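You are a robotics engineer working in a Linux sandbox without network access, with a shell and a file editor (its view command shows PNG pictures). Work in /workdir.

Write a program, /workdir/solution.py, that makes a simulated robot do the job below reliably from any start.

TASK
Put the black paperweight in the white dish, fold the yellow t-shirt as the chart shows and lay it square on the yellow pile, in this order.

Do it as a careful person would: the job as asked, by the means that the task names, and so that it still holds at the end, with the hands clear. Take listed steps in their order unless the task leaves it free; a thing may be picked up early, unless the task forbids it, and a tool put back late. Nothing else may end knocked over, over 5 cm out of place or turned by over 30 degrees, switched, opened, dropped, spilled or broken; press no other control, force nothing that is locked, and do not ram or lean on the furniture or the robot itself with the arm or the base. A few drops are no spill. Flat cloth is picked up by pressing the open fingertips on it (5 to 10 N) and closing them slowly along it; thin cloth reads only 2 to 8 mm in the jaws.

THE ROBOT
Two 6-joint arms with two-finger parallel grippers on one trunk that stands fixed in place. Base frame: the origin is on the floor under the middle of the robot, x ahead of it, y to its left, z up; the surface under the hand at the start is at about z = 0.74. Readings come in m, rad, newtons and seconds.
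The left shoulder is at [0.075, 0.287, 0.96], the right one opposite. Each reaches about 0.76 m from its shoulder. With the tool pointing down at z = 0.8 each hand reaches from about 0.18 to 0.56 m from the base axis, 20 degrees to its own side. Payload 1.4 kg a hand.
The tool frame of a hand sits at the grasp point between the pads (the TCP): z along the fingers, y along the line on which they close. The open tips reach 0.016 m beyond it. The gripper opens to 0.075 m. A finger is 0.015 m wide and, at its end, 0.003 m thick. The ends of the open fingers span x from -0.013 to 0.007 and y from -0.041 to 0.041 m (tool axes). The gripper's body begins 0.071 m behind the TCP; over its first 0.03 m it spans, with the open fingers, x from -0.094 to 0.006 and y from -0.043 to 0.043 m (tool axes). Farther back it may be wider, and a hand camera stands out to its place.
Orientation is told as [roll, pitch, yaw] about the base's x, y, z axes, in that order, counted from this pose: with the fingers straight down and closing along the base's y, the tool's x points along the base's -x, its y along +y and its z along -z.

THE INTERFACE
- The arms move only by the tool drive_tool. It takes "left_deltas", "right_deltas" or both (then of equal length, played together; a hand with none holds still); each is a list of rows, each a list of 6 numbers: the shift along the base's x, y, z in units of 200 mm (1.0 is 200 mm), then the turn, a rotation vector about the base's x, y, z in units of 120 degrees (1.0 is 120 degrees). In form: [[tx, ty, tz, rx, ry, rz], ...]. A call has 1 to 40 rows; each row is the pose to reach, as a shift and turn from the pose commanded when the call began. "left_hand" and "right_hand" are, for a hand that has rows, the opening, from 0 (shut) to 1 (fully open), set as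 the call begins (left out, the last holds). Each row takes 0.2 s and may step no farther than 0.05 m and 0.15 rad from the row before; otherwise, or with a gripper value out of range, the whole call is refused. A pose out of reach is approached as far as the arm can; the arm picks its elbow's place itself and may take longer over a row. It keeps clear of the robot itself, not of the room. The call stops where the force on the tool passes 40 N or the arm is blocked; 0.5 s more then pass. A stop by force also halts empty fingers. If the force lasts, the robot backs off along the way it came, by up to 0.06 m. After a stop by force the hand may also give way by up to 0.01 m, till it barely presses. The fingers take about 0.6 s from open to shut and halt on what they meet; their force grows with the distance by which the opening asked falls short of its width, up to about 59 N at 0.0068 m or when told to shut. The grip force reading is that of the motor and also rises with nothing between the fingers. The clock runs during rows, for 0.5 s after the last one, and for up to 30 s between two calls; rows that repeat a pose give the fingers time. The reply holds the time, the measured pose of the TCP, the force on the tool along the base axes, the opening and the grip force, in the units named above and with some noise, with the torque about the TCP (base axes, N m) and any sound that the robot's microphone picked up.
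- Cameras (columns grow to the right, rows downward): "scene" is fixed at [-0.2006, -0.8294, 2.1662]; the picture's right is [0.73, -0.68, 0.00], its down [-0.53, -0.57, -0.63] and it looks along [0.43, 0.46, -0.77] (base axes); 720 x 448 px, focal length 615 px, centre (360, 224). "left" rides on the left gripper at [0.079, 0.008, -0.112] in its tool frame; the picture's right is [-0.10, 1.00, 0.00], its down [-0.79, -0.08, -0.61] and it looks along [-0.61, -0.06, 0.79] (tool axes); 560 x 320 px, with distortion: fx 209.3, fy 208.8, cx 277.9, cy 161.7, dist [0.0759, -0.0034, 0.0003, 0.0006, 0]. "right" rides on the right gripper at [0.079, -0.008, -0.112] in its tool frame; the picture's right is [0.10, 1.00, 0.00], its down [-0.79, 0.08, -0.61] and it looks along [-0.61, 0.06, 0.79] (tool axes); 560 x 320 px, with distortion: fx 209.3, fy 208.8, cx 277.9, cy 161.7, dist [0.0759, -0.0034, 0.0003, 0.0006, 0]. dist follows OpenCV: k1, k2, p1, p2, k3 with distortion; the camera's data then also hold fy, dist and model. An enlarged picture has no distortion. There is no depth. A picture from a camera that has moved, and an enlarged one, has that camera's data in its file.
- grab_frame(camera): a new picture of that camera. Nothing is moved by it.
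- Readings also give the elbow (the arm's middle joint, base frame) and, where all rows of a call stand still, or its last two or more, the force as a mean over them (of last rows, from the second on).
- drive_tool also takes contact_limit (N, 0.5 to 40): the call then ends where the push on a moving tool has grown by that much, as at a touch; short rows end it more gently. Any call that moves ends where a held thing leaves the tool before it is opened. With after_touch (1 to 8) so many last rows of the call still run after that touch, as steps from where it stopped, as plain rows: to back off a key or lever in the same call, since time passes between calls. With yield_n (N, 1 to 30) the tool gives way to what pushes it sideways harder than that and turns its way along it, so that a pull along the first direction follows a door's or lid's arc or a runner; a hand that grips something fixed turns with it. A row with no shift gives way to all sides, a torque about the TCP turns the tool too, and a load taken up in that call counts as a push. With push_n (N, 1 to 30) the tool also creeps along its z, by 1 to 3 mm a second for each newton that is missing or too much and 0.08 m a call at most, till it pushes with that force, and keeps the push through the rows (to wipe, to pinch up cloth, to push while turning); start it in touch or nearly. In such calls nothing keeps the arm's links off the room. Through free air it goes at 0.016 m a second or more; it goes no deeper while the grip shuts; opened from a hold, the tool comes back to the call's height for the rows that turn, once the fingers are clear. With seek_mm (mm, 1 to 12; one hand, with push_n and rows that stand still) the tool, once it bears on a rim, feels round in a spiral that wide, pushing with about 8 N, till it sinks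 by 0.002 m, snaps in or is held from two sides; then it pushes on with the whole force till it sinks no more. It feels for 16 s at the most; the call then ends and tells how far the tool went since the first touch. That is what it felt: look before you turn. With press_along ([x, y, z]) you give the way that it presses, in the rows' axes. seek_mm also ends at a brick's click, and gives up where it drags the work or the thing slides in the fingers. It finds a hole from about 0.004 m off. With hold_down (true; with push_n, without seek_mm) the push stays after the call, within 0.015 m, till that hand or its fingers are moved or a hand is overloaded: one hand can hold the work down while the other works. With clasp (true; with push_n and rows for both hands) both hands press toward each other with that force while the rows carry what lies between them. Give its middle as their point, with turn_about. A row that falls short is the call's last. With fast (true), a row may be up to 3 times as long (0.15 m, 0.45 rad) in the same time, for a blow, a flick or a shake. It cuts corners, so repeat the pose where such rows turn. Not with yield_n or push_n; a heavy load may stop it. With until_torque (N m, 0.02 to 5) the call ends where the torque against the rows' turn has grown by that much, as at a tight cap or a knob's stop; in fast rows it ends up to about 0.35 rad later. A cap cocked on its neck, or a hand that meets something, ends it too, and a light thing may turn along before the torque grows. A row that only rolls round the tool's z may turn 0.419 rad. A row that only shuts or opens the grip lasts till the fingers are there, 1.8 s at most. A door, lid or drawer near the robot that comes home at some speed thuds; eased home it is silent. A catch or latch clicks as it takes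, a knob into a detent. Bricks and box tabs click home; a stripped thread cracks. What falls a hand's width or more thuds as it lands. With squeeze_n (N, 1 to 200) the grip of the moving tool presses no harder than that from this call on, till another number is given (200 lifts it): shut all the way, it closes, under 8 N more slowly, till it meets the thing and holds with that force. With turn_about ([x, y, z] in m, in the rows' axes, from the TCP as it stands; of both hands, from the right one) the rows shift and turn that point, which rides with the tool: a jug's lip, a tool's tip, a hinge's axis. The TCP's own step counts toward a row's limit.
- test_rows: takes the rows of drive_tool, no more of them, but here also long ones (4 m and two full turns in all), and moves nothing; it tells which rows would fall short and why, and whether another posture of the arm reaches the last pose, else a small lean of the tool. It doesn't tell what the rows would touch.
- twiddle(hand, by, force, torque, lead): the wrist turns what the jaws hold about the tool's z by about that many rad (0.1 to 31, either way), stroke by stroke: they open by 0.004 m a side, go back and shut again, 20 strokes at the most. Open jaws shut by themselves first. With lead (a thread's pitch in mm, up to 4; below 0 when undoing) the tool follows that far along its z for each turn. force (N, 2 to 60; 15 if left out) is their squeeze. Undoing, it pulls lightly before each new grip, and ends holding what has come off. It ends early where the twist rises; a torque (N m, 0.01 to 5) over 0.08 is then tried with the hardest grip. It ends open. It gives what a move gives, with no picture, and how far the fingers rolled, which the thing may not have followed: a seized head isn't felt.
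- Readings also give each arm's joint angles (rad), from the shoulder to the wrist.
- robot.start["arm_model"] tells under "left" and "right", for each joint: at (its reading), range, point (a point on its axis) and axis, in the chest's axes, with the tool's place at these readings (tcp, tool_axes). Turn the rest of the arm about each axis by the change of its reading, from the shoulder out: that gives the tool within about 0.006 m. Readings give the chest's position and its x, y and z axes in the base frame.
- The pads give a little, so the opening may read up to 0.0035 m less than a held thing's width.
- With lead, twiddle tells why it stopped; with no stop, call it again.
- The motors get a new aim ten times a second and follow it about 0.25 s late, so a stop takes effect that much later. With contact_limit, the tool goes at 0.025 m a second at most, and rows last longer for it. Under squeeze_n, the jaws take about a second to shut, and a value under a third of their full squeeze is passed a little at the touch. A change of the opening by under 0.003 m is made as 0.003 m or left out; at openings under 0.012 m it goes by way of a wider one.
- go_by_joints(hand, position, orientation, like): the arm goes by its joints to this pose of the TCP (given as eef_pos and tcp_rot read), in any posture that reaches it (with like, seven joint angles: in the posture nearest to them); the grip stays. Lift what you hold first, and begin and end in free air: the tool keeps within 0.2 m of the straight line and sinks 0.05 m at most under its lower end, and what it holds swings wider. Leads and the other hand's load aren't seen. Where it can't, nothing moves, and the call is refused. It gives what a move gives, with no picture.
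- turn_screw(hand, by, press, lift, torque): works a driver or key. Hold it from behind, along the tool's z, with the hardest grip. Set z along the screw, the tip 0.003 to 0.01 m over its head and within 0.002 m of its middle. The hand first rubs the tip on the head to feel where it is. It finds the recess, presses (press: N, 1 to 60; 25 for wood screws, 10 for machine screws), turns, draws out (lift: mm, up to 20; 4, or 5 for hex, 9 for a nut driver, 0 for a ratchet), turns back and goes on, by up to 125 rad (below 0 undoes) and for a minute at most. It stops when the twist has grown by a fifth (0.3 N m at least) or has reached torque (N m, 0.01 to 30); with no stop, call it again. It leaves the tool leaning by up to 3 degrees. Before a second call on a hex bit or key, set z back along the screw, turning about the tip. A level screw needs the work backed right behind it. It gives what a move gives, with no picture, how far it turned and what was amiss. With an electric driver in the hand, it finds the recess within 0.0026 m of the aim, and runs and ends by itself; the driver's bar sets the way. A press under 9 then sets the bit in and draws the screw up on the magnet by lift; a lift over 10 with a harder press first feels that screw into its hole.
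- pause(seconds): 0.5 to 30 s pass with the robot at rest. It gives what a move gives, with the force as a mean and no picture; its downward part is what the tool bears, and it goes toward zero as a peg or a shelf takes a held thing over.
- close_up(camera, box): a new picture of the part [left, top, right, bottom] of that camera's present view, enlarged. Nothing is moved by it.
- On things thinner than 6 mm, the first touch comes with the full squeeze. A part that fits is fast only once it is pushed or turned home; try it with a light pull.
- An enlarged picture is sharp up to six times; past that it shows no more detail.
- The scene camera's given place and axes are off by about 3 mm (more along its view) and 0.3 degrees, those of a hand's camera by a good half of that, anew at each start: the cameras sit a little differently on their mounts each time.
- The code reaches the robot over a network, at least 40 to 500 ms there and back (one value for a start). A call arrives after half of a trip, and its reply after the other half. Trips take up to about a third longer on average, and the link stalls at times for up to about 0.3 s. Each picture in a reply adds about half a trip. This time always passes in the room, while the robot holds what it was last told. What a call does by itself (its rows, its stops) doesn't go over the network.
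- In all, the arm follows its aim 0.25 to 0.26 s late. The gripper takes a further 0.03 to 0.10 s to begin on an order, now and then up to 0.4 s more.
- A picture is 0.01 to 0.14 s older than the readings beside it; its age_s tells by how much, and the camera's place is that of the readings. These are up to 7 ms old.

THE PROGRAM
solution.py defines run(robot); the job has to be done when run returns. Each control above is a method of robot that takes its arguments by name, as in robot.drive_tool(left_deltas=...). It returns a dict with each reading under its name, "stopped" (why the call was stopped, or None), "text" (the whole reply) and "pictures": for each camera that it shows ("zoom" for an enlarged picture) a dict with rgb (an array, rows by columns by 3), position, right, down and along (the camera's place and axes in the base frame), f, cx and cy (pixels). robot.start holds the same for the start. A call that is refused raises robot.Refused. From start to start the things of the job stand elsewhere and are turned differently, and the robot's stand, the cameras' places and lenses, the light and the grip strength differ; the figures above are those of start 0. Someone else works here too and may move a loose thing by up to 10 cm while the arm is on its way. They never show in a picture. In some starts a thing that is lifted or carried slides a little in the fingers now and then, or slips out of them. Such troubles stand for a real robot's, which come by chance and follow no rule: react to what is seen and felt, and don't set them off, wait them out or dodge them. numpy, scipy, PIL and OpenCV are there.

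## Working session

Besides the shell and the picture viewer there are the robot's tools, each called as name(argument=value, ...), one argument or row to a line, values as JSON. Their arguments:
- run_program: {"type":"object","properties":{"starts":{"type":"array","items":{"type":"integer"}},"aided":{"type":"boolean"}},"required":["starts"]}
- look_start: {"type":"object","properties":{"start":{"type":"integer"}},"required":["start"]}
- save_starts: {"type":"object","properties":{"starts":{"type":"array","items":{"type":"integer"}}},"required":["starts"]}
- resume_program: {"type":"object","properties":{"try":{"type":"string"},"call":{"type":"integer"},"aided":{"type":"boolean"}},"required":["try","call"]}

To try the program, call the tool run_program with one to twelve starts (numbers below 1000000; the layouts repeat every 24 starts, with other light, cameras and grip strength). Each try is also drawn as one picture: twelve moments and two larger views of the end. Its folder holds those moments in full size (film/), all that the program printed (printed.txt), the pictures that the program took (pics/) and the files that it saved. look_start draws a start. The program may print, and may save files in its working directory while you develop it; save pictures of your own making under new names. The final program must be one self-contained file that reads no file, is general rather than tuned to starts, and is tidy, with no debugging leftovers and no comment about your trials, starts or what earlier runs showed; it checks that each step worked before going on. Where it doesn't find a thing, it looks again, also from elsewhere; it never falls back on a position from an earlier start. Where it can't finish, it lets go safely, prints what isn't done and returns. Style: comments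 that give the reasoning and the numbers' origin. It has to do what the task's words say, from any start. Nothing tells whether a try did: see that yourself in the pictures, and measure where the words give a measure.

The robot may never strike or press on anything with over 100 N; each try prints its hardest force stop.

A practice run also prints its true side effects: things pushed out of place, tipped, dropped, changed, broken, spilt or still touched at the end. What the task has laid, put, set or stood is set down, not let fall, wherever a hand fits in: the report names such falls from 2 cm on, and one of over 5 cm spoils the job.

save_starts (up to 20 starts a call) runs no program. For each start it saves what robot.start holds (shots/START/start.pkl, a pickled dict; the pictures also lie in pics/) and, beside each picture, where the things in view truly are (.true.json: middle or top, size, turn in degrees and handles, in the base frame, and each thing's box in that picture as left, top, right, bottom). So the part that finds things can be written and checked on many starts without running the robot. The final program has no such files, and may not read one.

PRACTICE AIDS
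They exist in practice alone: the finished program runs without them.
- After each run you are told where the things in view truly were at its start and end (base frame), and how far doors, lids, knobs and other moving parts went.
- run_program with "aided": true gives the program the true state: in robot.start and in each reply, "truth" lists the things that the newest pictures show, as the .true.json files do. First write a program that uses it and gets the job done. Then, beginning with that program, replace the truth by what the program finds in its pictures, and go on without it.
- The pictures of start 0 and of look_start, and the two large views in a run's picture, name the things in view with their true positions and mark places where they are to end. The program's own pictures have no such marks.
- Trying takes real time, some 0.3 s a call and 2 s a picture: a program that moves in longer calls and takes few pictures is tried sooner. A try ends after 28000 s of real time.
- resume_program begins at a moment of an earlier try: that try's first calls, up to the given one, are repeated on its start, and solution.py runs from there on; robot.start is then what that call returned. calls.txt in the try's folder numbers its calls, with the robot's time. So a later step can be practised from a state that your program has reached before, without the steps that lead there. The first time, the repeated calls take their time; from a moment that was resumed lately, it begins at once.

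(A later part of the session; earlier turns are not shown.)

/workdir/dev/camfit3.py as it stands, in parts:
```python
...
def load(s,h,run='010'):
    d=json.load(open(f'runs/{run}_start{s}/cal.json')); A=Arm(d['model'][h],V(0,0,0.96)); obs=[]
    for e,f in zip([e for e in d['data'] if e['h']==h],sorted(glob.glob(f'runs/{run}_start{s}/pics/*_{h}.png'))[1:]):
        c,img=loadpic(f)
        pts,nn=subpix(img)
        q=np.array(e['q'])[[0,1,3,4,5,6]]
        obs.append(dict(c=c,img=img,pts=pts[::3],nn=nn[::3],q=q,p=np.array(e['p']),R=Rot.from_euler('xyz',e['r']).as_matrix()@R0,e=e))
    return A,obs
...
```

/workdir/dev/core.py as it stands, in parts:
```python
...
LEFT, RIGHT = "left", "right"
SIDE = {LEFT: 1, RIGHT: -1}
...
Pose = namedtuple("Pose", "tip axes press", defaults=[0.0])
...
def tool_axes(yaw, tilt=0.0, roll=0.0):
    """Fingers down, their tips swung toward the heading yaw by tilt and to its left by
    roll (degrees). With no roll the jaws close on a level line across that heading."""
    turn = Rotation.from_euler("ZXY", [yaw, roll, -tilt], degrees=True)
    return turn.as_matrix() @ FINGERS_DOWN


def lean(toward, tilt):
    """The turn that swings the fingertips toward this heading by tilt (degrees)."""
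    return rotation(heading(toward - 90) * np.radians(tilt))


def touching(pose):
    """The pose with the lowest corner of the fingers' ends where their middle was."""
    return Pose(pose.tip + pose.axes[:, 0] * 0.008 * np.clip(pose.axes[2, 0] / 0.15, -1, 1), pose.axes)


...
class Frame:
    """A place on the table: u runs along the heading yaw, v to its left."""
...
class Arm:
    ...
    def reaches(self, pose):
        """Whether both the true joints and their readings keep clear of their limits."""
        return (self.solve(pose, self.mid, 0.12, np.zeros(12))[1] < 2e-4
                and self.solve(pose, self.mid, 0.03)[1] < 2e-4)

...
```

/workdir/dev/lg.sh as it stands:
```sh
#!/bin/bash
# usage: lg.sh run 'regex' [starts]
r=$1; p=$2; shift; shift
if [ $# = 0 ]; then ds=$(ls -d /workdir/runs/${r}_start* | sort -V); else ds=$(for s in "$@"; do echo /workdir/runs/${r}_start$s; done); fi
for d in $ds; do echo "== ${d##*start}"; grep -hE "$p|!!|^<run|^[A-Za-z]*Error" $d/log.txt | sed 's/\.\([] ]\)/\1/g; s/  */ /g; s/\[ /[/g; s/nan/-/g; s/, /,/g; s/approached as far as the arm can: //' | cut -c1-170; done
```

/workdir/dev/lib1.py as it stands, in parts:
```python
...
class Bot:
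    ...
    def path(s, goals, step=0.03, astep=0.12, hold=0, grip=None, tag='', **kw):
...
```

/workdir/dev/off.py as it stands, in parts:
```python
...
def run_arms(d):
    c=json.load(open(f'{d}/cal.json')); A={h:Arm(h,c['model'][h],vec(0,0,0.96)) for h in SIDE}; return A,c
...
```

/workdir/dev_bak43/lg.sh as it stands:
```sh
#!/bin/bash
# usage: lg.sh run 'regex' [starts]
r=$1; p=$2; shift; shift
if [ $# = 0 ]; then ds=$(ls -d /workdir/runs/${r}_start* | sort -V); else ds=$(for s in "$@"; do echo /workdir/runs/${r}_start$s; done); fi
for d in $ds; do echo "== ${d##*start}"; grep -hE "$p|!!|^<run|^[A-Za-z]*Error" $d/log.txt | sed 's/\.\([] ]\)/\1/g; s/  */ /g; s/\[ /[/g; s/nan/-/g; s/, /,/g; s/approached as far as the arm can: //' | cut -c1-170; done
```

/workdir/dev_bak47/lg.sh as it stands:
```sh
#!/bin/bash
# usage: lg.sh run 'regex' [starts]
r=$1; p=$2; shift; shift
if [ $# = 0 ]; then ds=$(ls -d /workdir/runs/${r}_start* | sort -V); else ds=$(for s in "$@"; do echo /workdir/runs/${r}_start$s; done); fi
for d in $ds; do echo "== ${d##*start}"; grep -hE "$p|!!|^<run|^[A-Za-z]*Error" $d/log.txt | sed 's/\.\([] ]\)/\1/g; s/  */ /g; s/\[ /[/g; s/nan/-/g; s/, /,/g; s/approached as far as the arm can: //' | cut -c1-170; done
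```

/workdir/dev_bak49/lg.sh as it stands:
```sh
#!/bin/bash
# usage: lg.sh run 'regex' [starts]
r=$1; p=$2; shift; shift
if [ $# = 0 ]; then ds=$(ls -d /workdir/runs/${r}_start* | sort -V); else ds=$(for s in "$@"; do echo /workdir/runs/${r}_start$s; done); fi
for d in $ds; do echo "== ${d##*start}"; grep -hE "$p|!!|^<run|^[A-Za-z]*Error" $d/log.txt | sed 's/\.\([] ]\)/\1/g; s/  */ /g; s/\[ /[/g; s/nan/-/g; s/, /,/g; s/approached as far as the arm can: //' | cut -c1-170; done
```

```bash
cd /workdir; for r in 046 047 048 049 050 051 052; do d=$(ls -d runs/${r}_start* | head -1); echo "== $r $(ls -d runs/${r}_start* | wc -l)"; grep -h '^P=' $d/solution.py | cut -c1-330; grep -h 'pinch(hands, grips, -edge.u\|^FOLD_GRIP' $d/solution.py; done; for r in 050 051 052; do for d in $(ls -d runs/${r}_start* | sort -V); do echo -n "$r ${d##*start}: "; grep -h OWN $d/log.txt | head -2 | sed 's/OWN *//; s/, /,/g' | tr '\n' '|'; grep -h 'VERDICT laid' $d/log.txt | sed 's/.*neck//; s/own.*//'; done; done
```

```text
== 046 1
P=dict(hemw=0.085,l1=0.095,l2=0.097,o2=0.091,lead=0.003,along=0.04,land=0.018,end=0.004,sarc=0.42,line=0.092,sp=4,hh=0.19,hend=0.39,top=0.045,tc=0.016,ft=0.02,fs=0.07,lay=[(0.125,0.195),(0.085,0.18),(0.035,0.145),(-0.015,0.10),(-0.055,0.055),(-0.088,0.028)])
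FOLD_GRIP = {LEFT: (-90, 35), RIGHT: (72, 18)}
    if not pinch(hands, grips, -edge.u, opening):
    pinch(hands, grips, -edge.u, opening, P['lag'])
== 047 1
P=dict(hemw=0.085,l1=0.095,l2=0.097,o2=0.091,lead=0.003,along=0.04,land=0.018,end=0.004,sarc=0.42,line=0.092,sp=4,hh=0.19,hend=0.39,top=0.045,tc=0.016,ft=0.02,fs=0.07,lay=[(0.125,0.195),(0.085,0.18),(0.035,0.145),(-0.015,0.10),(-0.055,0.055),(-0.088,0.028)])
FOLD_GRIP = {LEFT: (-90, 35), RIGHT: (72, 18)}
    if not pinch(hands, grips, -edge.u, opening):
    pinch(hands, grips, -edge.u, opening, P['lag'])
== 048 1
P=dict(hemw=0.085,l1=0.095,l2=0.097,o2=0.091,lead=0.003,along=0.04,land=0.018,end=0.004,sarc=0.42,line=0.092,sp=4,hh=0.19,hend=0.39,top=0.045,tc=0.016,ft=0.02,fs=0.07,lay=[(0.125,0.195),(0.085,0.18),(0.035,0.145),(-0.015,0.10),(-0.055,0.055),(-0.088,0.028)])
FOLD_GRIP = {LEFT: (-90, 35), RIGHT: (72, 18)}
    if not pinch(hands, grips, -edge.u, opening):
== 049 12
P=dict(hemw=0.080,line=0.097,usual=0.02,most=0.036,hop=0.022,lead=0.004,toe=10,along=0.04,land=0.018,end=0.006,hh=0.19,hend=0.39,top=0.045,tc=0.016,ft=0.02,fs=0.07,lay=[(0.125,0.195),(0.085,0.18),(0.035,0.145),(-0.015,0.10),(-0.055,0.055),(-0.088,0.028)])
FOLD_GRIP = {LEFT: (-90, 35), RIGHT: (72, 18)}
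        if pinch(hands, grips, -edge.u, opening, lag=0.012):
== 050 12
P=dict(**{'in':0.088},hemw=0.086,thr=0.006,line=0.094,line2=0.003,end2=0.002,inset=0.014,taut=0.005,out=0.102,usual=0.012,most=0.036,hop=0.022,lead=0.004,toe=10,along=0.04,land=0.018,end=0.002,hh=0.19,hend=0.39,top=0.045,tc=0.016,ft=0.02,fs=0.07,lay=[(0.125,0.195),(0.085,0.18),(0.035,0.145),(-0.015,0.10),(-0.055,0.055),(-0.088,0
FOLD_GRIP = {LEFT: (-90, 35), RIGHT: (72, 18)}
        if pinch(hands, grips, -edge.u, opening, lag=0.012):
== 051 9
P=dict(**{'in':0.088},hroll=8,froll=13,least=0.005,hemw=0.086,thr=0.006,line=0.094,line2=0.003,end2=0.002,inset=0.014,taut=0.005,out=0.102,usual=0.012,most=0.036,hop=0.022,lead=0.004,toe=10,along=0.04,land=0.018,end=0.002,hh=0.19,hend=0.39,top=0.045,tc=0.016,ft=0.02,fs=0.07,lay=[(0.125,0.195),(0.085,0.18),(0.035,0.145),(-0.015,0
FOLD_GRIP = {LEFT: (-90, 35), RIGHT: (72, 18)}
        if pinch(hands, grips, -edge.u, opening, P['froll'], lag=0.012) and min(map(hands.opening, SIDE)) > least:
== 052 12
P=dict(**{'in':0.088},hroll=8,froll=18,least=0.005,hemw=0.086,thr=0.006,line=0.094,line2=0.003,end2=0.002,inset=0.014,taut=0.005,out=0.102,usual=0.012,most=0.036,hop=0.022,lead=0.004,toe=10,along=0.04,land=0.018,end=0.002,hh=0.19,hend=0.39,top=0.045,tc=0.016,ft=0.02,fs=0.07,lay=[(0.13,0.195),(0.09,0.18),(0.04,0.145),(-0.01,0.10)
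FOLD_GRIP = {LEFT: (-90, 35), RIGHT: (72, 18)}
        if pinch(hands, grips, -edge.u, opening, P['froll'], lag=0.012) and min(map(hands.opening, SIDE)) > least:
050 0: 255 [[-54,59,81],[-38,-43,80],[8,7,36]] v 90 -71|248 [[-23,55,61],[-23,-46,73],[31,-8,36]] v 82 -86| [110.   8.] 
050 1: 254 [[-42,42,80],[-49,-49,71],[-3,2,51]] v 84 -80|251 [[-23,45,69],[-25,-50,63],[17,-3,49]] v 84 -84| [98. -1.] 
050 2: 255 [[-38,69,87],[-51,-49,76],[8,7,39]] v 85 -87|252 [[-11,70,75],[-34,-44,67],[26,4,37]] v 94 -81| [108. -14.] 
050 3: 256 [[-34,66,77],[-49,-46,81],[-1,-5,41]] v 94 -81|251 [[-2,69,63],[-20,-35,69],[35,-7,40]] v 98 -83| [111. -14.] 
050 4: 256 [[-17,86,60],[-35,-33,76],[15,-12,34]] v 95 -85|251 [[0,122,54],[-14,-37,66],[37,-23,34]] v 107 -94| [120. -35.] 
050 5: 255 [[-27,75,71],[-47,-68,91],[17,-6,41]] v 90 -88|254 [[8,81,64],[-16,-60,81],[35,-3,46]] v 96 -96| [112. -10.] 
050 6: 254 [[-41,43,88],[-30,-17,86],[-4,10,47]] v 82 -80|253 [[-17,40,76],[-12,-29,78],[17,3,46]] v 76 -83| [98. 10.] 
050 7: 256 [[-41,62,91],[-29,-40,70],[6,0,41]] v 88 -85|253 [[-11,61,77],[-11,-47,63],[27,-8,43]] v 90 -94| [106.   7.] 
050 8: 255 [[-63,82,114],[-39,-42,73],[-2,16,45]] v 96 -75|251 [[-23,68,87],[-25,-58,64],[25,6,44]] v 93 -81| [106.  -1.] 
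050 9: 253 [[-47,60,88],[-34,-38,61],[3,12,42]] v 90 -79|251 [[-9,52,75],[-7,-50,57],[28,9,47]] v 96 -77| [111.  -5.] 
050 10: 256 [[-26,59,79],[-40,-52,81],[12,-8,35]] v 82 -94|256 [[17,76,70],[-18,-38,71],[23,5,40]] v 98 -88| [119. -26.] 
050 11: 256 [[-35,46,86],[-52,-55,109],[9,-2,43]] v 72 -93|254 [[-13,53,72],[-36,-43,90],[26,8,41]] v 89 -84| [118.  -2.] 
051 0: 256 [[-48,57,86],[-54,-45,94],[3,5,55]] v 89 -87|250 [[-5,67,70],[-31,-54,78],[20,5,52]] v 89 -81| [91. -8.] 
051 2: 051 3: 255 [[-44,72,91],[-36,-40,79],[5,40,48]] v 110 -63|250 [[-14,71,77],[-26,-44,70],[34,38,46]] v 115 -61| [116.  40.] 
051 4: 255 [[-38,47,74],[-53,-45,89],[-4,2,52]] v 94 -68|252 [[-10,48,62],[-40,-44,80],[22,1,50]] v 91 -78| [ 94. -17.] 
051 5: 253 [[-40,43,87],[-39,-43,71],[-4,7,58]] v 81 -87|253 [[-7,52,81],[-13,-63,67],[34,4,60]] v 84 -92| [85. 10.] 
051 6: 257 [[-36,60,83],[-54,-53,90],[-4,5,58]] v 80 -85|252 [[-7,65,75],[-25,-38,76],[26,11,55]] v 92 -81| [89.  9.] 
051 7: 256 [[-26,42,87],[-45,-48,81],[5,4,54]] v 77 -85|253 [[-2,42,78],[-28,-56,74],[24,4,54]] v 90 -85| [98.  4.] 
051 10: 257 [[-45,53,89],[-48,-60,91],[-3,-31,58]] v 79 -102|252 [[-14,51,65],[-14,-60,70],[31,-27,53]] v 74 -107| [ 97. -27.] 
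051 11: 253 [[-35,36,81],[-37,-70,92],[11,-5,56]] v 71 -87|254 [[-18,37,72],[-20,-58,79],[26,-4,57]] v 73 -100| [95. -4.] 
052 24: 257 [[-44,68,80],[-53,-56,76],[-5,-5,57]] v 89 -82|251 [[-18,54,63],[-24,-60,62],[10,-11,55]] v 83 -87| [102. -13.] 
052 25: 257 [[-38,58,95],[-39,-36,77],[8,4,56]] v 83 -84|252 [[-26,56,86],[-25,-40,70],[19,6,53]] v 86 -80| [98. -7.] 
052 26: 258 [[-37,38,94],[-41,-36,80],[7,-15,63]] v 78 -76|251 [[-15,30,78],[-24,-47,73],[23,-24,58]] v 88 -90| [ 93. -28.] 
052 27: 257 [[-46,64,92],[-43,-51,85],[1,-3,56]] v 95 -85|253 [[-19,66,81],[-20,-52,75],[16,0,55]] v 93 -84| [100. -16.] 
052 28: 257 [[-44,54,87],[-43,-55,78],[6,8,52]] v 90 -77|251 [[-16,49,72],[-30,-51,66],[22,1,50]] v 97 -88| [108.  -2.] 
052 29: 255 [[-38,47,81],[-32,-82,100],[8,20,50]] v 97 -88|259 [[-10,59,82],[-13,-64,89],[21,36,58]] v 116 -75| [110.  35.] 
052 30: 256 [[-38,40,75],[-48,-56,85],[0,-10,46]] v 89 -72|248 [[-15,49,58],[-27,-55,67],[20,-5,42]] v 89 -81| [114. -18.] 
052 31: 256 [[-27,54,85],[-46,-45,76],[7,9,54]] v 88 -86|249 [[-10,52,71],[-30,-53,61],[16,9,48]] v 90 -79| [104.   6.] 
052 32: 255 [[-22,76,75],[-22,-39,81],[16,13,51]] v 98 -73|247 [[-6,68,59],[-18,-42,64],[18,12,49]] v 96 -74| [102.  -1.] 
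052 33: 257 [[-48,63,87],[-25,-51,80],[12,30,47]] v 97 -83|248 [[-22,72,70],[-15,-49,68],[19,38,47]] v 112 -80| [113.  42.] 
052 34: 257 [[-44,49,91],[-55,-48,85],[-9,2,60]] v 77 -91|255 [[-5,55,77],[-28,-44,69],[26,6,58]] v 90 -90| [97.  4.] 
052 35: 257 [[-30,60,77],[-39,-67,86],[14,-5,56]] v 87 -90|255 [[-15,75,76],[-13,-64,72],[24,9,56]] v 95 -85| [100.  -2.] 
```

```bash
cd /workdir; cat > /tmp/pre.py <<'E'
import glob,pickle,re,sys,numpy as np
for r in sys.argv[1:]:
  for d in sorted(glob.glob(f'/workdir/runs/{r}_start*'),key=lambda d:int(d.split('start')[1])):
    L=open(d+'/log.txt').read()
    if 'OWN' not in L: continue
    T=L[L.index('MARK spun'):]
    pin=re.findall(r'\[(\d+)\] pinch .*? l \[([^\]]*)\].*?o=([\d.]+) \| r \[([^\]]*)\].*?o=([\d.]+)',T)[-1]
    pre=re.findall(r'\[(\d+)\] press .*? l \[([^\]]*)\].*?o=([\d.]+) \| r \[([^\]]*)\].*?o=([\d.]+)',T)[-1]
    l,rr=[np.array(pre[i].split(),float) for i in (1,3)]
    l2,r2=[np.array(pin[i].split(),float) for i in (1,3)]
    f=[x for x in sorted(glob.glob(d+'/*_left.pkl')) if int(x.split('/')[-1][:3])<int(pin[0])][-1]
    t=pickle.load(open(f,'rb'))['truth']['yellow t-shirt']
    c=(l+rr)/2; v=(l-rr)[:2]; v/=np.linalg.norm(v); u=np.array([v[1],-v[0]])
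    loc=lambda p:((np.array(p)[...,:2]-c[:2])@np.c_[u,v]*1e3).round().astype(int)
    K=loc(t['corners']); K=K[np.argsort(np.arctan2(K[:,1],K[:,0]+100))]
    own=re.findall(r'OWN +(\d+) (\[\[.*\]\])',T)[0]; o=np.array(eval(own[1]))
    print(r,d.split('start')[1].rjust(2),'neck',loc(t['neck']),'hem',loc(t['own_corners'][:2]).tolist(),'K',K.ravel(),'pin',loc(l2),loc(r2),pin[2],pin[4],'-> neck',o[2,1],int(own[0])-o[2,2],'hem',o[:2,1].mean())
E
python3 /tmp/pre.py 050 051 052
```

```text
050  0 neck [-199   -1] hem [[-179, 68], [-171, -63]] K [-194  -79   13  -81   -3   93 -194   90] pin [-17  64] [-20 -57] 6.3 5.7 -> neck 7 219 hem 8.0
050  1 neck [-191    1] hem [[-183, 47], [-171, -71]] K [-190  -80    7  -86    7   89 -187   84] pin [-19  61] [-18 -57] 5.9 5.9 -> neck 2 203 hem -3.5
050  2 neck [-200   -2] hem [[-176, 56], [-173, -72]] K [-197  -81   11  -90    8   87 -191   85] pin [-18  61] [-16 -58] 7.2 6.1 -> neck 7 216 hem 10.0
050  3 neck [-197    1] hem [[-185, 59], [-174, -68]] K [-192  -78   12  -84   10   94 -190   92] pin [-17  63] [-20 -57] 4.2 6.2 -> neck -5 215 hem 10.0
050  4 neck [-199    7] hem [[-180, 66], [-166, -55]] K [-198  -74    6  -79    6   86 -192   96] pin [-14  65] [-18 -58] 1.9 5.6 -> neck -12 222 hem 26.5
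050  5 neck [-195   -3] hem [[-187, 55], [-169, -82]] K [-187  -98   11  -90    6   86 -194   78] pin [-15  62] [-18 -60] 5.0 6.8 -> neck -6 214 hem 3.5
050  6 neck [-197    2] hem [[-172, 55], [-152, -56]] K [-191  -85   11  -82   11   83 -194   81] pin [-23  63] [-19 -57] 5.9 6.2 -> neck 10 207 hem 13.0
050  7 neck [-199   -3] hem [[-180, 40], [-172, -71]] K [-196  -85    7  -87   -2   87 -192   88] pin [-18  63] [-18 -57] 5.9 5.9 -> neck 0 215 hem 11.0
050  8 neck [-197    6] hem [[-179, 73], [-166, -66]] K [-191  -83   10  -83   10   84 -192   88] pin [-19  62] [-19 -57] 6.8 5.7 -> neck 16 210 hem 20.0
050  9 neck [-199   -1] hem [[-178, 59], [-174, -63]] K [-195  -79    9  -85    7   81 -195   81] pin [-20  64] [-19 -59] 6.6 5.6 -> neck 12 211 hem 11.0
050 10 neck [-203   -5] hem [[-182, 40], [-171, -68]] K [-197  -96    5  -92    4   81 -196   86] pin [-17  62] [-15 -59] 3.8 5.9 -> neck -8 221 hem 3.5
050 11 neck [-204    1] hem [[-176, 59], [-150, -67]] K [-204  -80    3  -91    7   74 -198   82] pin [-20  63] [-20 -62] 4.8 5.8 -> neck -2 213 hem -4.5
051  0 neck [-197    0] hem [[-181, 59], [-174, -54]] K [-193  -79    9  -84    8   92 -188   88] pin [-24  65] [-25 -58] 6.6 5.7 -> neck 5 201 hem 6.0
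051  3 neck [-193   -1] hem [[-178, 51], [-166, -75]] K [-184  -81   20  -74    6   92 -194   80] pin [-24  63] [-23 -62] 7.2 5.3 -> neck 40 207 hem 16.0
051  4 neck [-195   -3] hem [[-189, 57], [-175, -58]] K [-185  -84   20  -73    0   92 -194   87] pin [-26  61] [-22 -62] 5.3 6.8 -> neck 2 203 hem 1.0
051  5 neck [-193   -7] hem [[-178, 47], [-167, -73]] K [-189  -88   17  -88    4   75 -190   73] pin [-22  63] [-23 -60] 8.4 5.9 -> neck 7 195 hem 0.0
051  6 neck [-197    3] hem [[-186, 59], [-174, -70]] K [-194  -79   14  -85   11   92 -188   93] pin [-25  65] [-23 -58] 6.7 6.7 -> neck 5 199 hem 3.5
051  7 neck [-193   -2] hem [[-169, 50], [-179, -45]] K [-190  -83   15  -81   11   84 -189   90] pin [-23  65] [-24 -56] 6.6 5.5 -> neck 4 202 hem -3.0
051 10 neck [-196  -19] hem [[-180, 50], [-171, -76]] K [-187 -100   13  -86    3   78 -196   73] pin [-21  63] [-26 -61] 7.7 6.6 -> neck -31 199 hem -3.5
051 11 neck [-193   -9] hem [[-183, 34], [-159, -72]] K [-184  -99   17  -85    8   81 -198   62] pin [-27  61] [-22 -62] 6.4 7.0 -> neck -5 197 hem -17.0
052 24 neck [-195   -6] hem [[-193, 62], [-188, -66]] K [-195  -80    7  -83    4   94 -202   78] pin [-25  60] [-24 -58] 6.1 6.5 -> neck -5 200 hem 6.0
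052 25 neck [-195    6] hem [[-174, 54], [-173, -61]] K [-191  -83   11  -85    7   80 -190   85] pin [-24  63] [-22 -57] 7.0 6.4 -> neck 4 201 hem 11.0
052 26 neck [-190  -14] hem [[-163, 53], [-167, -66]] K [-188  -84    8  -84    8   90 -182   88] pin [-22  64] [-21 -60] 7.6 6.5 -> neck -15 195 hem 1.0
052 27 neck [-195   -5] hem [[-179, 60], [-179, -61]] K [-189  -82   13  -81   10   95 -187   94] pin [-23  62] [-22 -58] 6.8 6.5 -> neck -3 201 hem 6.5
052 28 neck [-200    5] hem [[-181, 55], [-181, -54]] K [-193  -84    8  -79    6   83 -192   97] pin [-22  63] [-23 -60] 6.4 6.0 -> neck 8 205 hem -0.5
052 29 neck [-191  -11] hem [[-189, 30], [-156, -87]] K [-202  -67   12  -85    3   83 -191   77] pin [-20  60] [-28 -63] 7.9 6.0 -> neck 20 205 hem -17.5
052 30 neck [-195   -5] hem [[-181, 53], [-168, -73]] K [-189  -85   15  -79    3   82 -190   86] pin [-22  62] [-23 -60] 4.2 7.0 -> neck -10 210 hem -8.0
052 31 neck [-195   -3] hem [[-182, 50], [-169, -69]] K [-192  -85    7  -85    5   80 -189   87] pin [-25  62] [-22 -59] 6.9 5.9 -> neck 9 202 hem 4.5
052 32 neck [-196    4] hem [[-190, 55], [-175, -38]] K [-196  -68   12  -79    8   87 -193   85] pin [-19  59] [-23 -61] 6.8 6.5 -> neck 13 204 hem 18.5
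052 33 neck [-195   -4] hem [[-184, 56], [-159, -74]] K [-189  -86   19  -81    5   86 -196   76] pin [-25  60] [-23 -59] 6.5 5.5 -> neck 30 210 hem 6.0
052 34 neck [-191   -3] hem [[-179, 45], [-178, -64]] K [-186  -94    8  -91    9   75 -182   86] pin [-26  61] [-22 -60] 7.7 6.4 -> neck 2 197 hem 0.5
052 35 neck [-194    3] hem [[-183, 68], [-173, -72]] K [-193  -78   11  -90   14   89 -189   82] pin [-21  60] [-22 -58] 7.4 6.6 -> neck -5 201 hem -3.5
```

```bash
cd /workdir; for r in 050 051 052; do for d in $(ls -d runs/${r}_start* | sort -V); do echo -n "$r ${d##*start}: "; grep -h '^ *package' $d/log.txt | tail -1 | sed 's/\.\([] ]\)/\1/g; s/  */ /g'; done; done
```

```text
050 0:  package [87 84 83 82] [86 85 89 89] fold [-1 2 1] 0.82 175.0
050 1:  package [88 84 83 82] [87 87 87 88] fold [-4 0 -3] 0.88 179.9
050 2:  package [91 89 84 84] [87 86 89 89] fold [4 6 2] 0.76 181.0
050 3:  package [89 87 83 83] [86 87 88 89] fold [-2 1 -2] 0.91 174.6
050 4:  package [82 84 83 83] [85 86 88 88] fold [-2 6 3] 0.86 179.6
050 5:  package [94 93 90 91] [86 88 88 89] fold [-1 1 -1] 0.85 181.3
050 6:  package [83 83 83 82] [84 87 89 89] fold [-2 2 0] 0.82 175.4
050 7:  package [85 87 88 88] [86 85 88 90] fold [-3 1 -0] 0.96 180.4
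050 8:  package [82 81 82 87] [85 86 88 89] fold [ 0 3 -1] 0.77 181.4
050 9:  package [82 79 78 78] [85 85 88 89] fold [1 3 1] 0.7 176.2
050 10:  package [85 88 89 91] [87 86 88 90] fold [3 8 5] 0.77 180.2
050 11:  package [86 86 85 86] [85 87 89 89] fold [2 5 3] 0.85 180.9
051 0:  package [86 87 86 84] [86 87 88 89] fold [-1 2 -2] 0.92 178.9
051 2: 051 3:  package [84 82 77 77] [85 87 89 89] fold [-2 0 -2] 0.79 176.3
051 4:  package [87 88 83 83] [85 86 88 90] fold [-4 1 1] 0.89 179.5
051 5:  package [85 82 80 78] [86 87 88 89] fold [-1 1 -2] 0.73 180.1
051 6:  package [92 92 89 90] [88 86 89 90] fold [-0 3 1] 0.9 173.5
051 7:  package [81 82 84 86] [85 85 87 90] fold [-3 -0 0] 0.95 182.5
051 10:  package [82 85 87 88] [85 85 87 90] fold [-2 3 2] 0.94 180.6
051 11:  package [87 86 84 84] [85 87 89 88] fold [-3 0 -2] 0.88 178.5
052 24:  package [97 95 91 84] [86 88 89 89] fold [-1 -1 -6] 0.81 177.6
052 25:  package [88 86 86 85] [86 87 89 88] fold [-0 1 -2] 0.93 179.0
052 26:  package [86 86 87 87] [86 84 88 90] fold [-2 1 -2] 0.92 180.5
052 27:  package [98 97 95 92] [86 86 89 90] fold [ 1 1 -1] 0.8 175.5
052 28:  package [87 89 92 93] [86 87 89 90] fold [-2 2 2] 0.91 180.2
052 29:  package [92 95 95 94] [85 88 90 90] fold [-3 -2 -7] 0.77 189.1
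052 30:  package [85 83 84 85] [85 84 88 90] fold [-5 2 -1] 0.95 177.1
052 31:  package [82 83 85 84] [85 85 88 89] fold [-3 3 -1] 0.94 179.4
052 32:  package [85 85 81 75] [85 86 89 89] fold [-2 1 -1] 0.73 183.8
052 33:  package [88 88 84 79] [86 87 89 89] fold [-3 1 0] 0.81 174.7
052 34:  package [84 85 87 88] [85 86 88 88] fold [-2 1 -1] 0.97 176.7
052 35:  package [95 95 91 90] [87 87 89 90] fold [-2 1 -1] 0.86 178.8
```

```bash
cd /workdir; python3 - <<'E'
import cv2,glob,numpy as np
ims=[]
for r,s in (('051',3),('051',4),('051',5),('052',33),('052',29),('052',27)):
    d=f'runs/{r}_start{s}'
    col=[]
    for pat,i in (('pk',-1),('pile',-1)):
        f=sorted(glob.glob(f'{d}/*_{pat}.png')); m=cv2.imread(f[i]) if f else np.zeros((300,260,3),np.uint8)
        m=cv2.resize(m,(312,360)); cv2.putText(m,f'{r}/{s}',(3,18),0,0.6,(255,255,255),2); col.append(m)
    ims.append(np.vstack(col))
cv2.imwrite('/tmp/sheet.png',np.hstack(ims))
E
dev/lg.sh 051 'MARK spun|\] (low|press|pinch) ' 3 4 5 | awk '/==/{p=0;print} /MARK spun/{p=1} p'
```

```text
== 3
MARK spun call 117
[119] low t=252 w=1468 l [0.491 0.098 0.775] e=[-1 -1 0] 0d F=[-2 0 1] o=45.0 | r [0.486 -0.025 0.78 ] e=[5 2 6] 2d F=[-2 -2 1] o=44.7
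[121] press t=255 w=1516 l [0.493 0.099 0.75 ] e=[0 0 3] 0d F=[-3 1 9] o=44.9 | r [0.476 -0.03 0.749] e=[1 -1 3] 1d F=[0 2 9] o=44.5
[123] pinch t=258 w=1578 l [0.469 0.1 0.752] e=[10 -3 5] 2d F=[4 -1 6] o=7.2 | r [0.454 -0.024 0.749] e=[13 1 3] 3d F=[3 0 5] o=5.3
== 4
MARK spun call 115
[117] low t=259 w=1468 l [0.49 0.11 0.775] e=[-2 0 -1] 0d F=[-2 0 1] o=45.3 | r [0.492 -0.013 0.782] e=[4 3 8] 6d F=[-1 0 1] o=45.0
[119] press t=262 w=1515 l [0.494 0.11 0.75 ] e=[1 0 2] 0d F=[2 0 10] o=45.0 | r [0.486 -0.018 0.75 ] e=[3 1 4] 4d F=[0 0 8] o=44.6
[121] pinch t=265 w=1576 l [0.468 0.108 0.753] e=[9 -4 5] 2d F=[4 0 7] o=5.3 | r [0.464 -0.014 0.75 ] e=[15 3 5] 3d F=[5 2 7] o=6.8
== 5
MARK spun call 117
[119] low t=224 w=1373 l [0.485 0.106 0.774] e=[-2 1 -2] 0d F=[0 0 1] o=45.0 | r [0.487 -0.021 0.778] e=[3 1 5] 2d F=[0 0 2] o=45.0
[121] press t=226 w=1422 l [0.486 0.106 0.752] e=[-3 2 4] 1d F=[0 0 11] o=44.6 | r [0.481 -0.024 0.747] e=[0 -1 2] 1d F=[-1 0 8] o=45.0
[123] pinch t=229 w=1468 l [0.464 0.105 0.751] e=[10 0 3] 3d F=[5 0 6] o=8.4 | r [0.458 -0.018 0.749] e=[11 3 3] 2d F=[4 1 6] o=5.9
```

View /tmp/sheet.png

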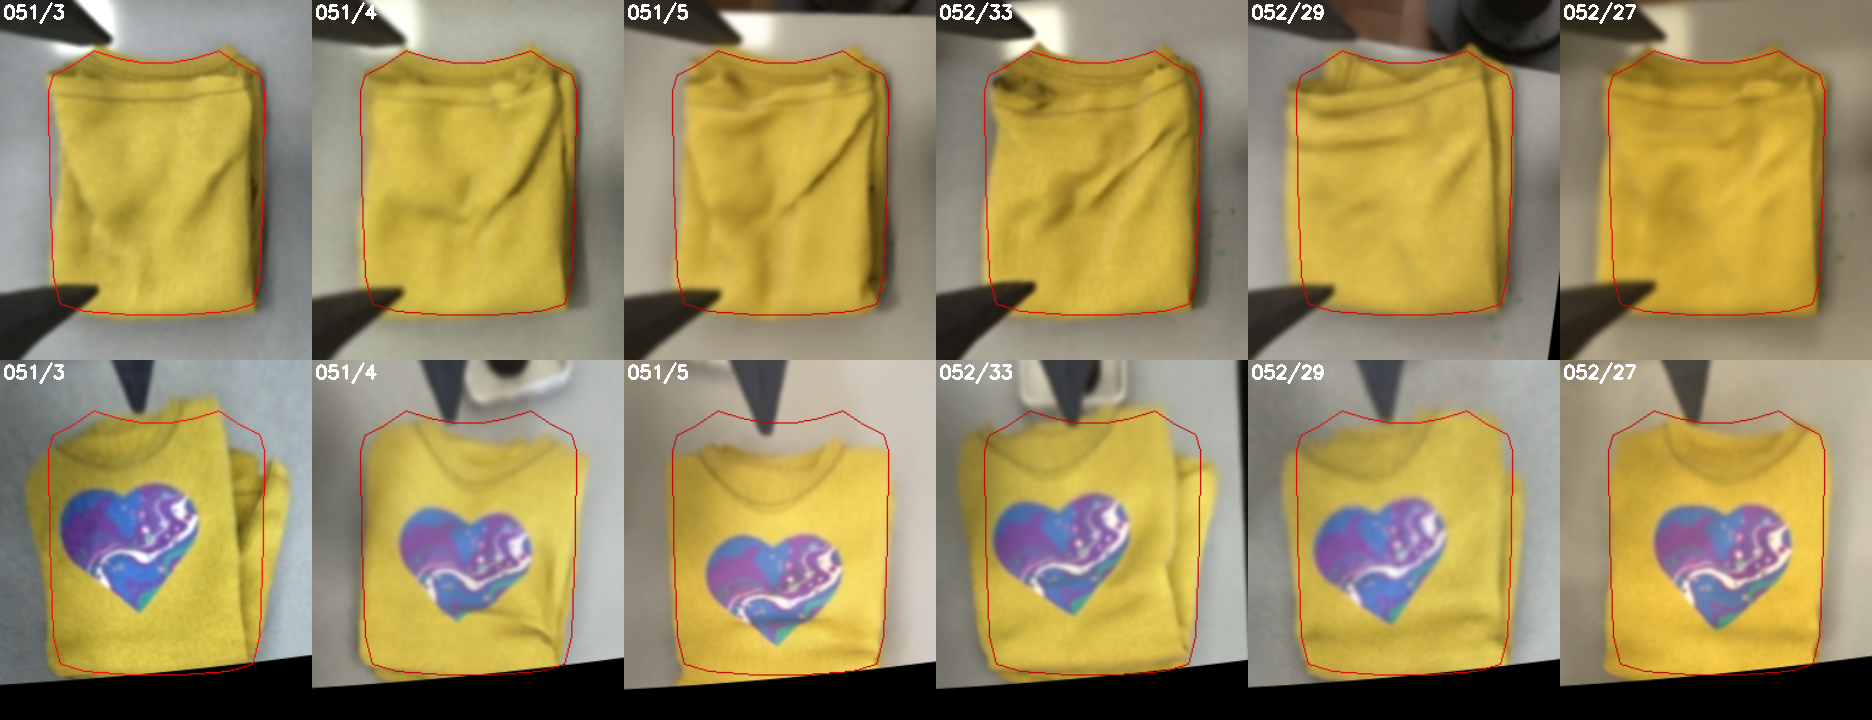

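```bash
cd /workdir; cat /tmp/reach.py; cat dev/off.py; python3 - <<'E'
import pickle,numpy as np
st=pickle.load(open('shots/0/start.pkl','rb')); print(np.round(st['arm_model']['right']['range'],2))
E
dev/lg.sh 052 'MARK spun|\] (low|press) ' | awk '/==/{p=0;print} /MARK spun/{p=1;next} p' | sed 's/t=[0-9]* w=[0-9]* //; s/F=\[[^]]*\] o=[0-9.]*//g'
```

```text
import sys; sys.path.insert(0,'/workdir/dev')
from off import *
A,c=run_arms('/workdir/runs/051_start3')
for h in SIDE: print(h,np.degrees(A[h].limits).round().tolist())
for name,G in (('now',{LEFT:(-90,35),RIGHT:(72,18)}),('r90',{LEFT:(-90,35),RIGHT:(90,18)}),('r30',{LEFT:(-90,25),RIGHT:(90,28)})):
  print(name)
  for y in (0.05,0.02,-0.01):
    out=[]
    for x in (0.39,0.37,0.35,0.33,0.31):
        e=Frame(x+0.112,y,0); r=[]
        for h,(yaw,tilt) in G.items():
            best=-1
            for roll in range(0,60,2):
                p=touching(Pose(e(-0.016,SIDE[h]*0.07,0.003),tool_axes(yaw,tilt))); p=Pose(p.tip,lean(180,roll)@p.axes)
                if A[h].solve(p,A[h].mid,0.06,np.zeros(12))[1]<2e-4: best=roll
                else: break
            r.append(best)
        out.append((x,*r))
    print(y,out)
import sys,json,glob,pickle,time
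sys.path.insert(0,'/workdir/dev')
from core import *
np.set_printoptions(precision=4, suppress=True, linewidth=170)
def truth(s,name):
    for c in ('scene','left','right'):
        r=[o for o in json.load(open(f'/workdir/shots/{s}/pics/000_{c}.true.json'))['things'] if o['name']==name]
        if r: return max(r,key=lambda o:o.get('centre',[0,0,0])[2])
def true_shirt(T):
    c=np.array(T['own_corners']); o=(c[0]+c[1])/2; return Frame(o[0],o[1],bearing((c[2]+c[3])/2-o))
def loadpic(f):
    c={k:(np.array(v) if isinstance(v,list) else v) for k,v in json.load(open(f[:-4]+'.json')).items()}; c['rgb']=cv2.imread(f)[...,::-1].copy(); return c
def views010(s):
    d=json.load(open(f'/workdir/runs/010_start{s}/cal.json')); V={}
    for h in SIDE:
        A=Arm(h,d['model'][h],vec(0,0,0.96)); V[h]=[]
        for e,f in zip([e for e in d['data'] if e['h']==h],sorted(glob.glob(f'/workdir/runs/010_start{s}/pics/*_{h}.png'))[1:]):
            V[h].append(View(loadpic(f),A,np.array(e['q'])[A.joints],np.array(e['p']),Rotation.from_euler('xyz',e['r']).as_matrix()@FINGERS_DOWN))
    return V
def run_arms(d):
    c=json.load(open(f'{d}/cal.json')); A={h:Arm(h,c['model'][h],vec(0,0,0.96)) for h in SIDE}; return A,c
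def view_from(d,f,h=None):
    """rebuild a View of a saved picture of run d"""
    h=h or f[:-4].split('_')[-1]; s=int(d.split('start')[-1]); A,c=run_arms(d); arm=A[h]
    p0=loadpic(f'{d}/pics/000_{h}.png'); pic=loadpic(f)
    tcp0,tool0,_=arm.read_pose(arm.zero); R=lambda p:np.c_[p['right'],p['down'],p['along']]
    tool=Rotation.from_matrix(R(pic)@(tool0.T@R(p0)).T).as_matrix(); tcp=pic['position']-tool@tool0.T@(p0['position']-tcp0)
    q,m=arm.solve(Pose(tcp+tool@TIP,tool),arm.mid); arm.error=np.array(c['error'][h])
    return View(pic,arm,q,tcp,tool),Frame(*c['S'])
def show_edges(w,F,shape=None,u=(-0.05,0.5),v=(-0.32,0.32),z=0.003,heights=SHIRT_HEIGHTS,extra=()):
    U,W=np.meshgrid(np.arange(u[1],u[0],-0.001),np.arange(v[1],v[0],-0.001),indexing='ij')
    im=np.clip(sample(w.rgb,w.pixels(F.origin+U[...,None]*F.u+W[...,None]*F.v+z*UP)),0,255).astype(np.uint8)[...,::-1].copy()
    px=lambda L:np.c_[(v[1]-L[:,1])*1e3,(u[1]-L[:,0])*1e3].round().astype(np.int32)
    if shape is not None: cv2.polylines(im,[px(shape.corners)],True,(0,0,255),1)
    for G in extra: cv2.polylines(im,[px(F.local(np.array([G(*c) for c in shape.corners])))],True,(0,160,0),1)
    p,n,_=w.outline(*heights)
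    for a,b_ in zip(px(F.local(p)),px(F.local(p+0.006*n))): cv2.line(im,tuple(map(int,a)),tuple(map(int,b_)),(255,0,0),1)
    return im

def load_view(f):
    d=pickle.load(open(f,'rb')); A=Arm(d['h'],d['model'],vec(0,0,0.96)); A.error=d['error'].copy(); w=View(d['pic'],A,d['q'],d['tcp'],d['tool']); w.truth=d['truth']; w.read=d['tcp'],d['tool']; return w
[[-2.58  3.02]
 [-1.54  2.06]
 [ 0.    0.  ]
 [ 0.03  3.05]
 [-1.54  1.54]
 [ 0.03  3.11]
 [-2.06  2.06]]
== 24
[119] low l [0.461 0.07 0.778] e=[1 1 2] 1d  | r [0.45 -0.056 0.775] e=[1 1 1] 0d 
[121] press l [0.461 0.069 0.751] e=[0 1 4] 0d  | r [0.448 -0.058 0.748] e=[-1 -1 3] 0d 
== 25
[145] low l [0.454 0.079 0.776] e=[0 -1 0] 1d  | r [0.449 -0.046 0.776] e=[-1 0 2] 0d 
[147] press l [0.453 0.081 0.749] e=[1 0 2] 1d  | r [0.45 -0.046 0.748] e=[-1 0 3] 1d 
== 26
[122] low l [0.455 0.077 0.776] e=[0 2 0] 0d  | r [0.455 -0.053 0.775] e=[-2 -2 1] 0d 
[124] press l [0.453 0.076 0.752] e=[-1 3 4] 1d  | r [0.453 -0.053 0.748] e=[-4 -3 2] 1d 
== 27
[125] low l [0.455 0.064 0.776] e=[0 0 1] 0d  | r [0.44 -0.061 0.776] e=[-2 0 2] 0d 
[127] press l [0.456 0.065 0.751] e=[2 0 4] 1d  | r [0.441 -0.061 0.747] e=[-2 1 2] 0d 
== 28
[115] low l [0.456 0.085 0.776] e=[-1 2 1] 0d  | r [0.462 -0.039 0.782] e=[5 4 8] 3d 
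[117] press l [0.457 0.083 0.752] e=[-1 2 4] 1d  | r [0.452 -0.047 0.752] e=[-1 1 7] 1d 
[126] low l [0.436 0.086 0.776] e=[-1 2 1] 1d  | r [0.439 -0.041 0.77 ] e=[-3 1 -3] 1d 
[128] press l [0.438 0.085 0.751] e=[-1 2 4] 0d  | r [0.444 -0.042 0.75 ] e=[0 0 5] 1d 
== 29
[137] low l [0.439 0.1 0.774] e=[-3 2 -2] 1d  | r [0.467 -0.021 0.781] e=[5 5 8] 5d 
[139] press l [0.445 0.097 0.754] e=[1 1 6] 0d  | r [0.459 -0.029 0.748] e=[2 2 2] 2d 
== 30
[121] low l [0.453 0.082 0.774] e=[-3 2 -1] 1d  | r [0.45 -0.048 0.773] e=[0 -2 0] 0d 
[123] press l [0.457 0.08 0.752] e=[-1 2 5] 1d  | r [0.45 -0.048 0.749] e=[-1 -3 4] 0d 
[132] low l [0.438 0.087 0.773] e=[-3 3 -3] 1d  | r [0.434 -0.044 0.773] e=[-1 -2 0] 0d 
[134] press l [0.445 0.082 0.753] e=[0 1 5] 1d  | r [0.435 -0.042 0.748] e=[-1 -2 2] 0d 
== 31
[113] low l [0.456 0.083 0.774] e=[-2 0 -1] 1d  | r [0.456 -0.044 0.774] e=[-2 -1 0] 0d 
[115] press l [0.461 0.084 0.752] e=[0 1 4] 1d  | r [0.46 -0.043 0.749] e=[0 -1 3] 0d 
== 32
[115] low l [0.451 0.08 0.777] e=[-1 0 2] 0d  | r [0.456 -0.046 0.775] e=[0 1 1] 1d 
[117] press l [0.452 0.08 0.751] e=[-1 0 4] 0d  | r [0.457 -0.047 0.748] e=[2 0 3] 1d 
== 33
[128] low l [0.458 0.069 0.776] e=[-2 0 0] 1d  | r [0.441 -0.058 0.775] e=[-2 -1 1] 0d 
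[130] press l [0.462 0.068 0.751] e=[1 -1 4] 1d  | r [0.444 -0.056 0.75 ] e=[-1 -1 4] 1d 
== 34
[117] low l [0.462 0.078 0.778] e=[0 0 2] 1d  | r [0.456 -0.047 0.774] e=[-1 0 1] 0d 
[119] press l [0.462 0.08 0.755] e=[0 0 7] 1d  | r [0.458 -0.048 0.747] e=[0 -1 1] 1d 
== 35
[121] low l [0.455 0.07 0.776] e=[0 0 0] 1d  | r [0.445 -0.057 0.772] e=[-4 -1 -1] 1d 
[123] press l [0.454 0.07 0.753] e=[0 1 5] 0d  | r [0.452 -0.055 0.747] e=[-1 1 1] 0d 
```

```bash
cd /workdir; cat > /tmp/reach.py <<'E'
import sys; sys.path.insert(0,'/workdir/dev')
from off import *
def arms(d):
    A,c=run_arms(d)
    for h in SIDE: A[h].error=np.array(c['error'][h])
    return A
for d in ('052_start29','052_start28','052_start26'):
  A=arms('/workdir/runs/'+d); print(d,np.degrees(A[RIGHT].error[:6]).round(1))
  for yaw,tilt in ((72,18),(72,25),(80,22),(90,18),(90,28)):
    out=[]
    for x,ey in ((0.35,0),(0.35,10),(0.35,-10),(0.33,0)):
        r=[]
        for z in 0,0.03,0.05:
            e=Frame(x+0.112,0.02,ey); h=RIGHT; best=-1
            for roll in range(0,40,2):
                p=touching(Pose(e(-0.012,SIDE[h]*0.07,0.003+z),tool_axes(yaw+ey,tilt))); p=Pose(p.tip,lean(180+ey,roll)@p.axes)
                if A[h].reaches(p): best=roll
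                else: break
            r.append(best)
        out.append((x,ey,r))
    print(yaw,tilt,out)
E
python3 /tmp/reach.py
```

```text
052_start29 [-0.3 -0.1 -0.4 -0.6  0.7 -0.5]
72 18 [(0.35, 0, [20, 20, 18]), (0.35, 10, [14, 14, 14]), (0.35, -10, [26, 26, 24]), (0.33, 0, [24, 24, 24])]
72 25 [(0.35, 0, [26, 26, 24]), (0.35, 10, [20, 18, 18]), (0.35, -10, [34, 32, 32]), (0.33, 0, [30, 30, 30])]
80 22 [(0.35, 0, [22, 22, 20]), (0.35, 10, [16, 16, 14]), (0.35, -10, [30, 28, 28]), (0.33, 0, [26, 26, 26])]
90 18 [(0.35, 0, [18, 18, 16]), (0.35, 10, [12, 12, 12]), (0.35, -10, [24, 24, 22]), (0.33, 0, [22, 22, 20])]
90 28 [(0.35, 0, [24, 22, 22]), (0.35, 10, [16, 16, 14]), (0.35, -10, [32, 32, 30]), (0.33, 0, [28, 28, 26])]
052_start28 [ 0.1  0.2 -1.1 -2.3 -2.7  3.1]
72 18 [(0.35, 0, [18, 16, 16]), (0.35, 10, [12, 12, 10]), (0.35, -10, [24, 22, 22]), (0.33, 0, [22, 22, 20])]
72 25 [(0.35, 0, [24, 22, 22]), (0.35, 10, [18, 16, 16]), (0.35, -10, [32, 30, 30]), (0.33, 0, [28, 28, 28])]
80 22 [(0.35, 0, [20, 18, 18]), (0.35, 10, [14, 14, 12]), (0.35, -10, [26, 26, 26]), (0.33, 0, [24, 24, 24])]
90 18 [(0.35, 0, [16, 14, 14]), (0.35, 10, [10, 10, 8]), (0.35, -10, [22, 20, 20]), (0.33, 0, [20, 20, 18])]
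90 28 [(0.35, 0, [22, 20, 20]), (0.35, 10, [14, 14, 12]), (0.35, -10, [30, 30, 28]), (0.33, 0, [26, 26, 24])]
052_start26 [-0.6  0.3 -0.4 -2.8 -1.5  1.1]
72 18 [(0.35, 0, [18, 18, 16]), (0.35, 10, [14, 12, 12]), (0.35, -10, [24, 24, 22]), (0.33, 0, [22, 22, 22])]
72 25 [(0.35, 0, [24, 24, 22]), (0.35, 10, [18, 18, 16]), (0.35, -10, [32, 32, 30]), (0.33, 0, [28, 28, 28])]
80 22 [(0.35, 0, [20, 20, 18]), (0.35, 10, [14, 14, 12]), (0.35, -10, [28, 26, 26]), (0.33, 0, [26, 24, 24])]
90 18 [(0.35, 0, [16, 16, 14]), (0.35, 10, [12, 10, 10]), (0.35, -10, [22, 22, 20]), (0.33, 0, [20, 20, 20])]
90 28 [(0.35, 0, [22, 20, 20]), (0.35, 10, [14, 14, 12]), (0.35, -10, [30, 30, 30]), (0.33, 0, [26, 26, 26])]
```

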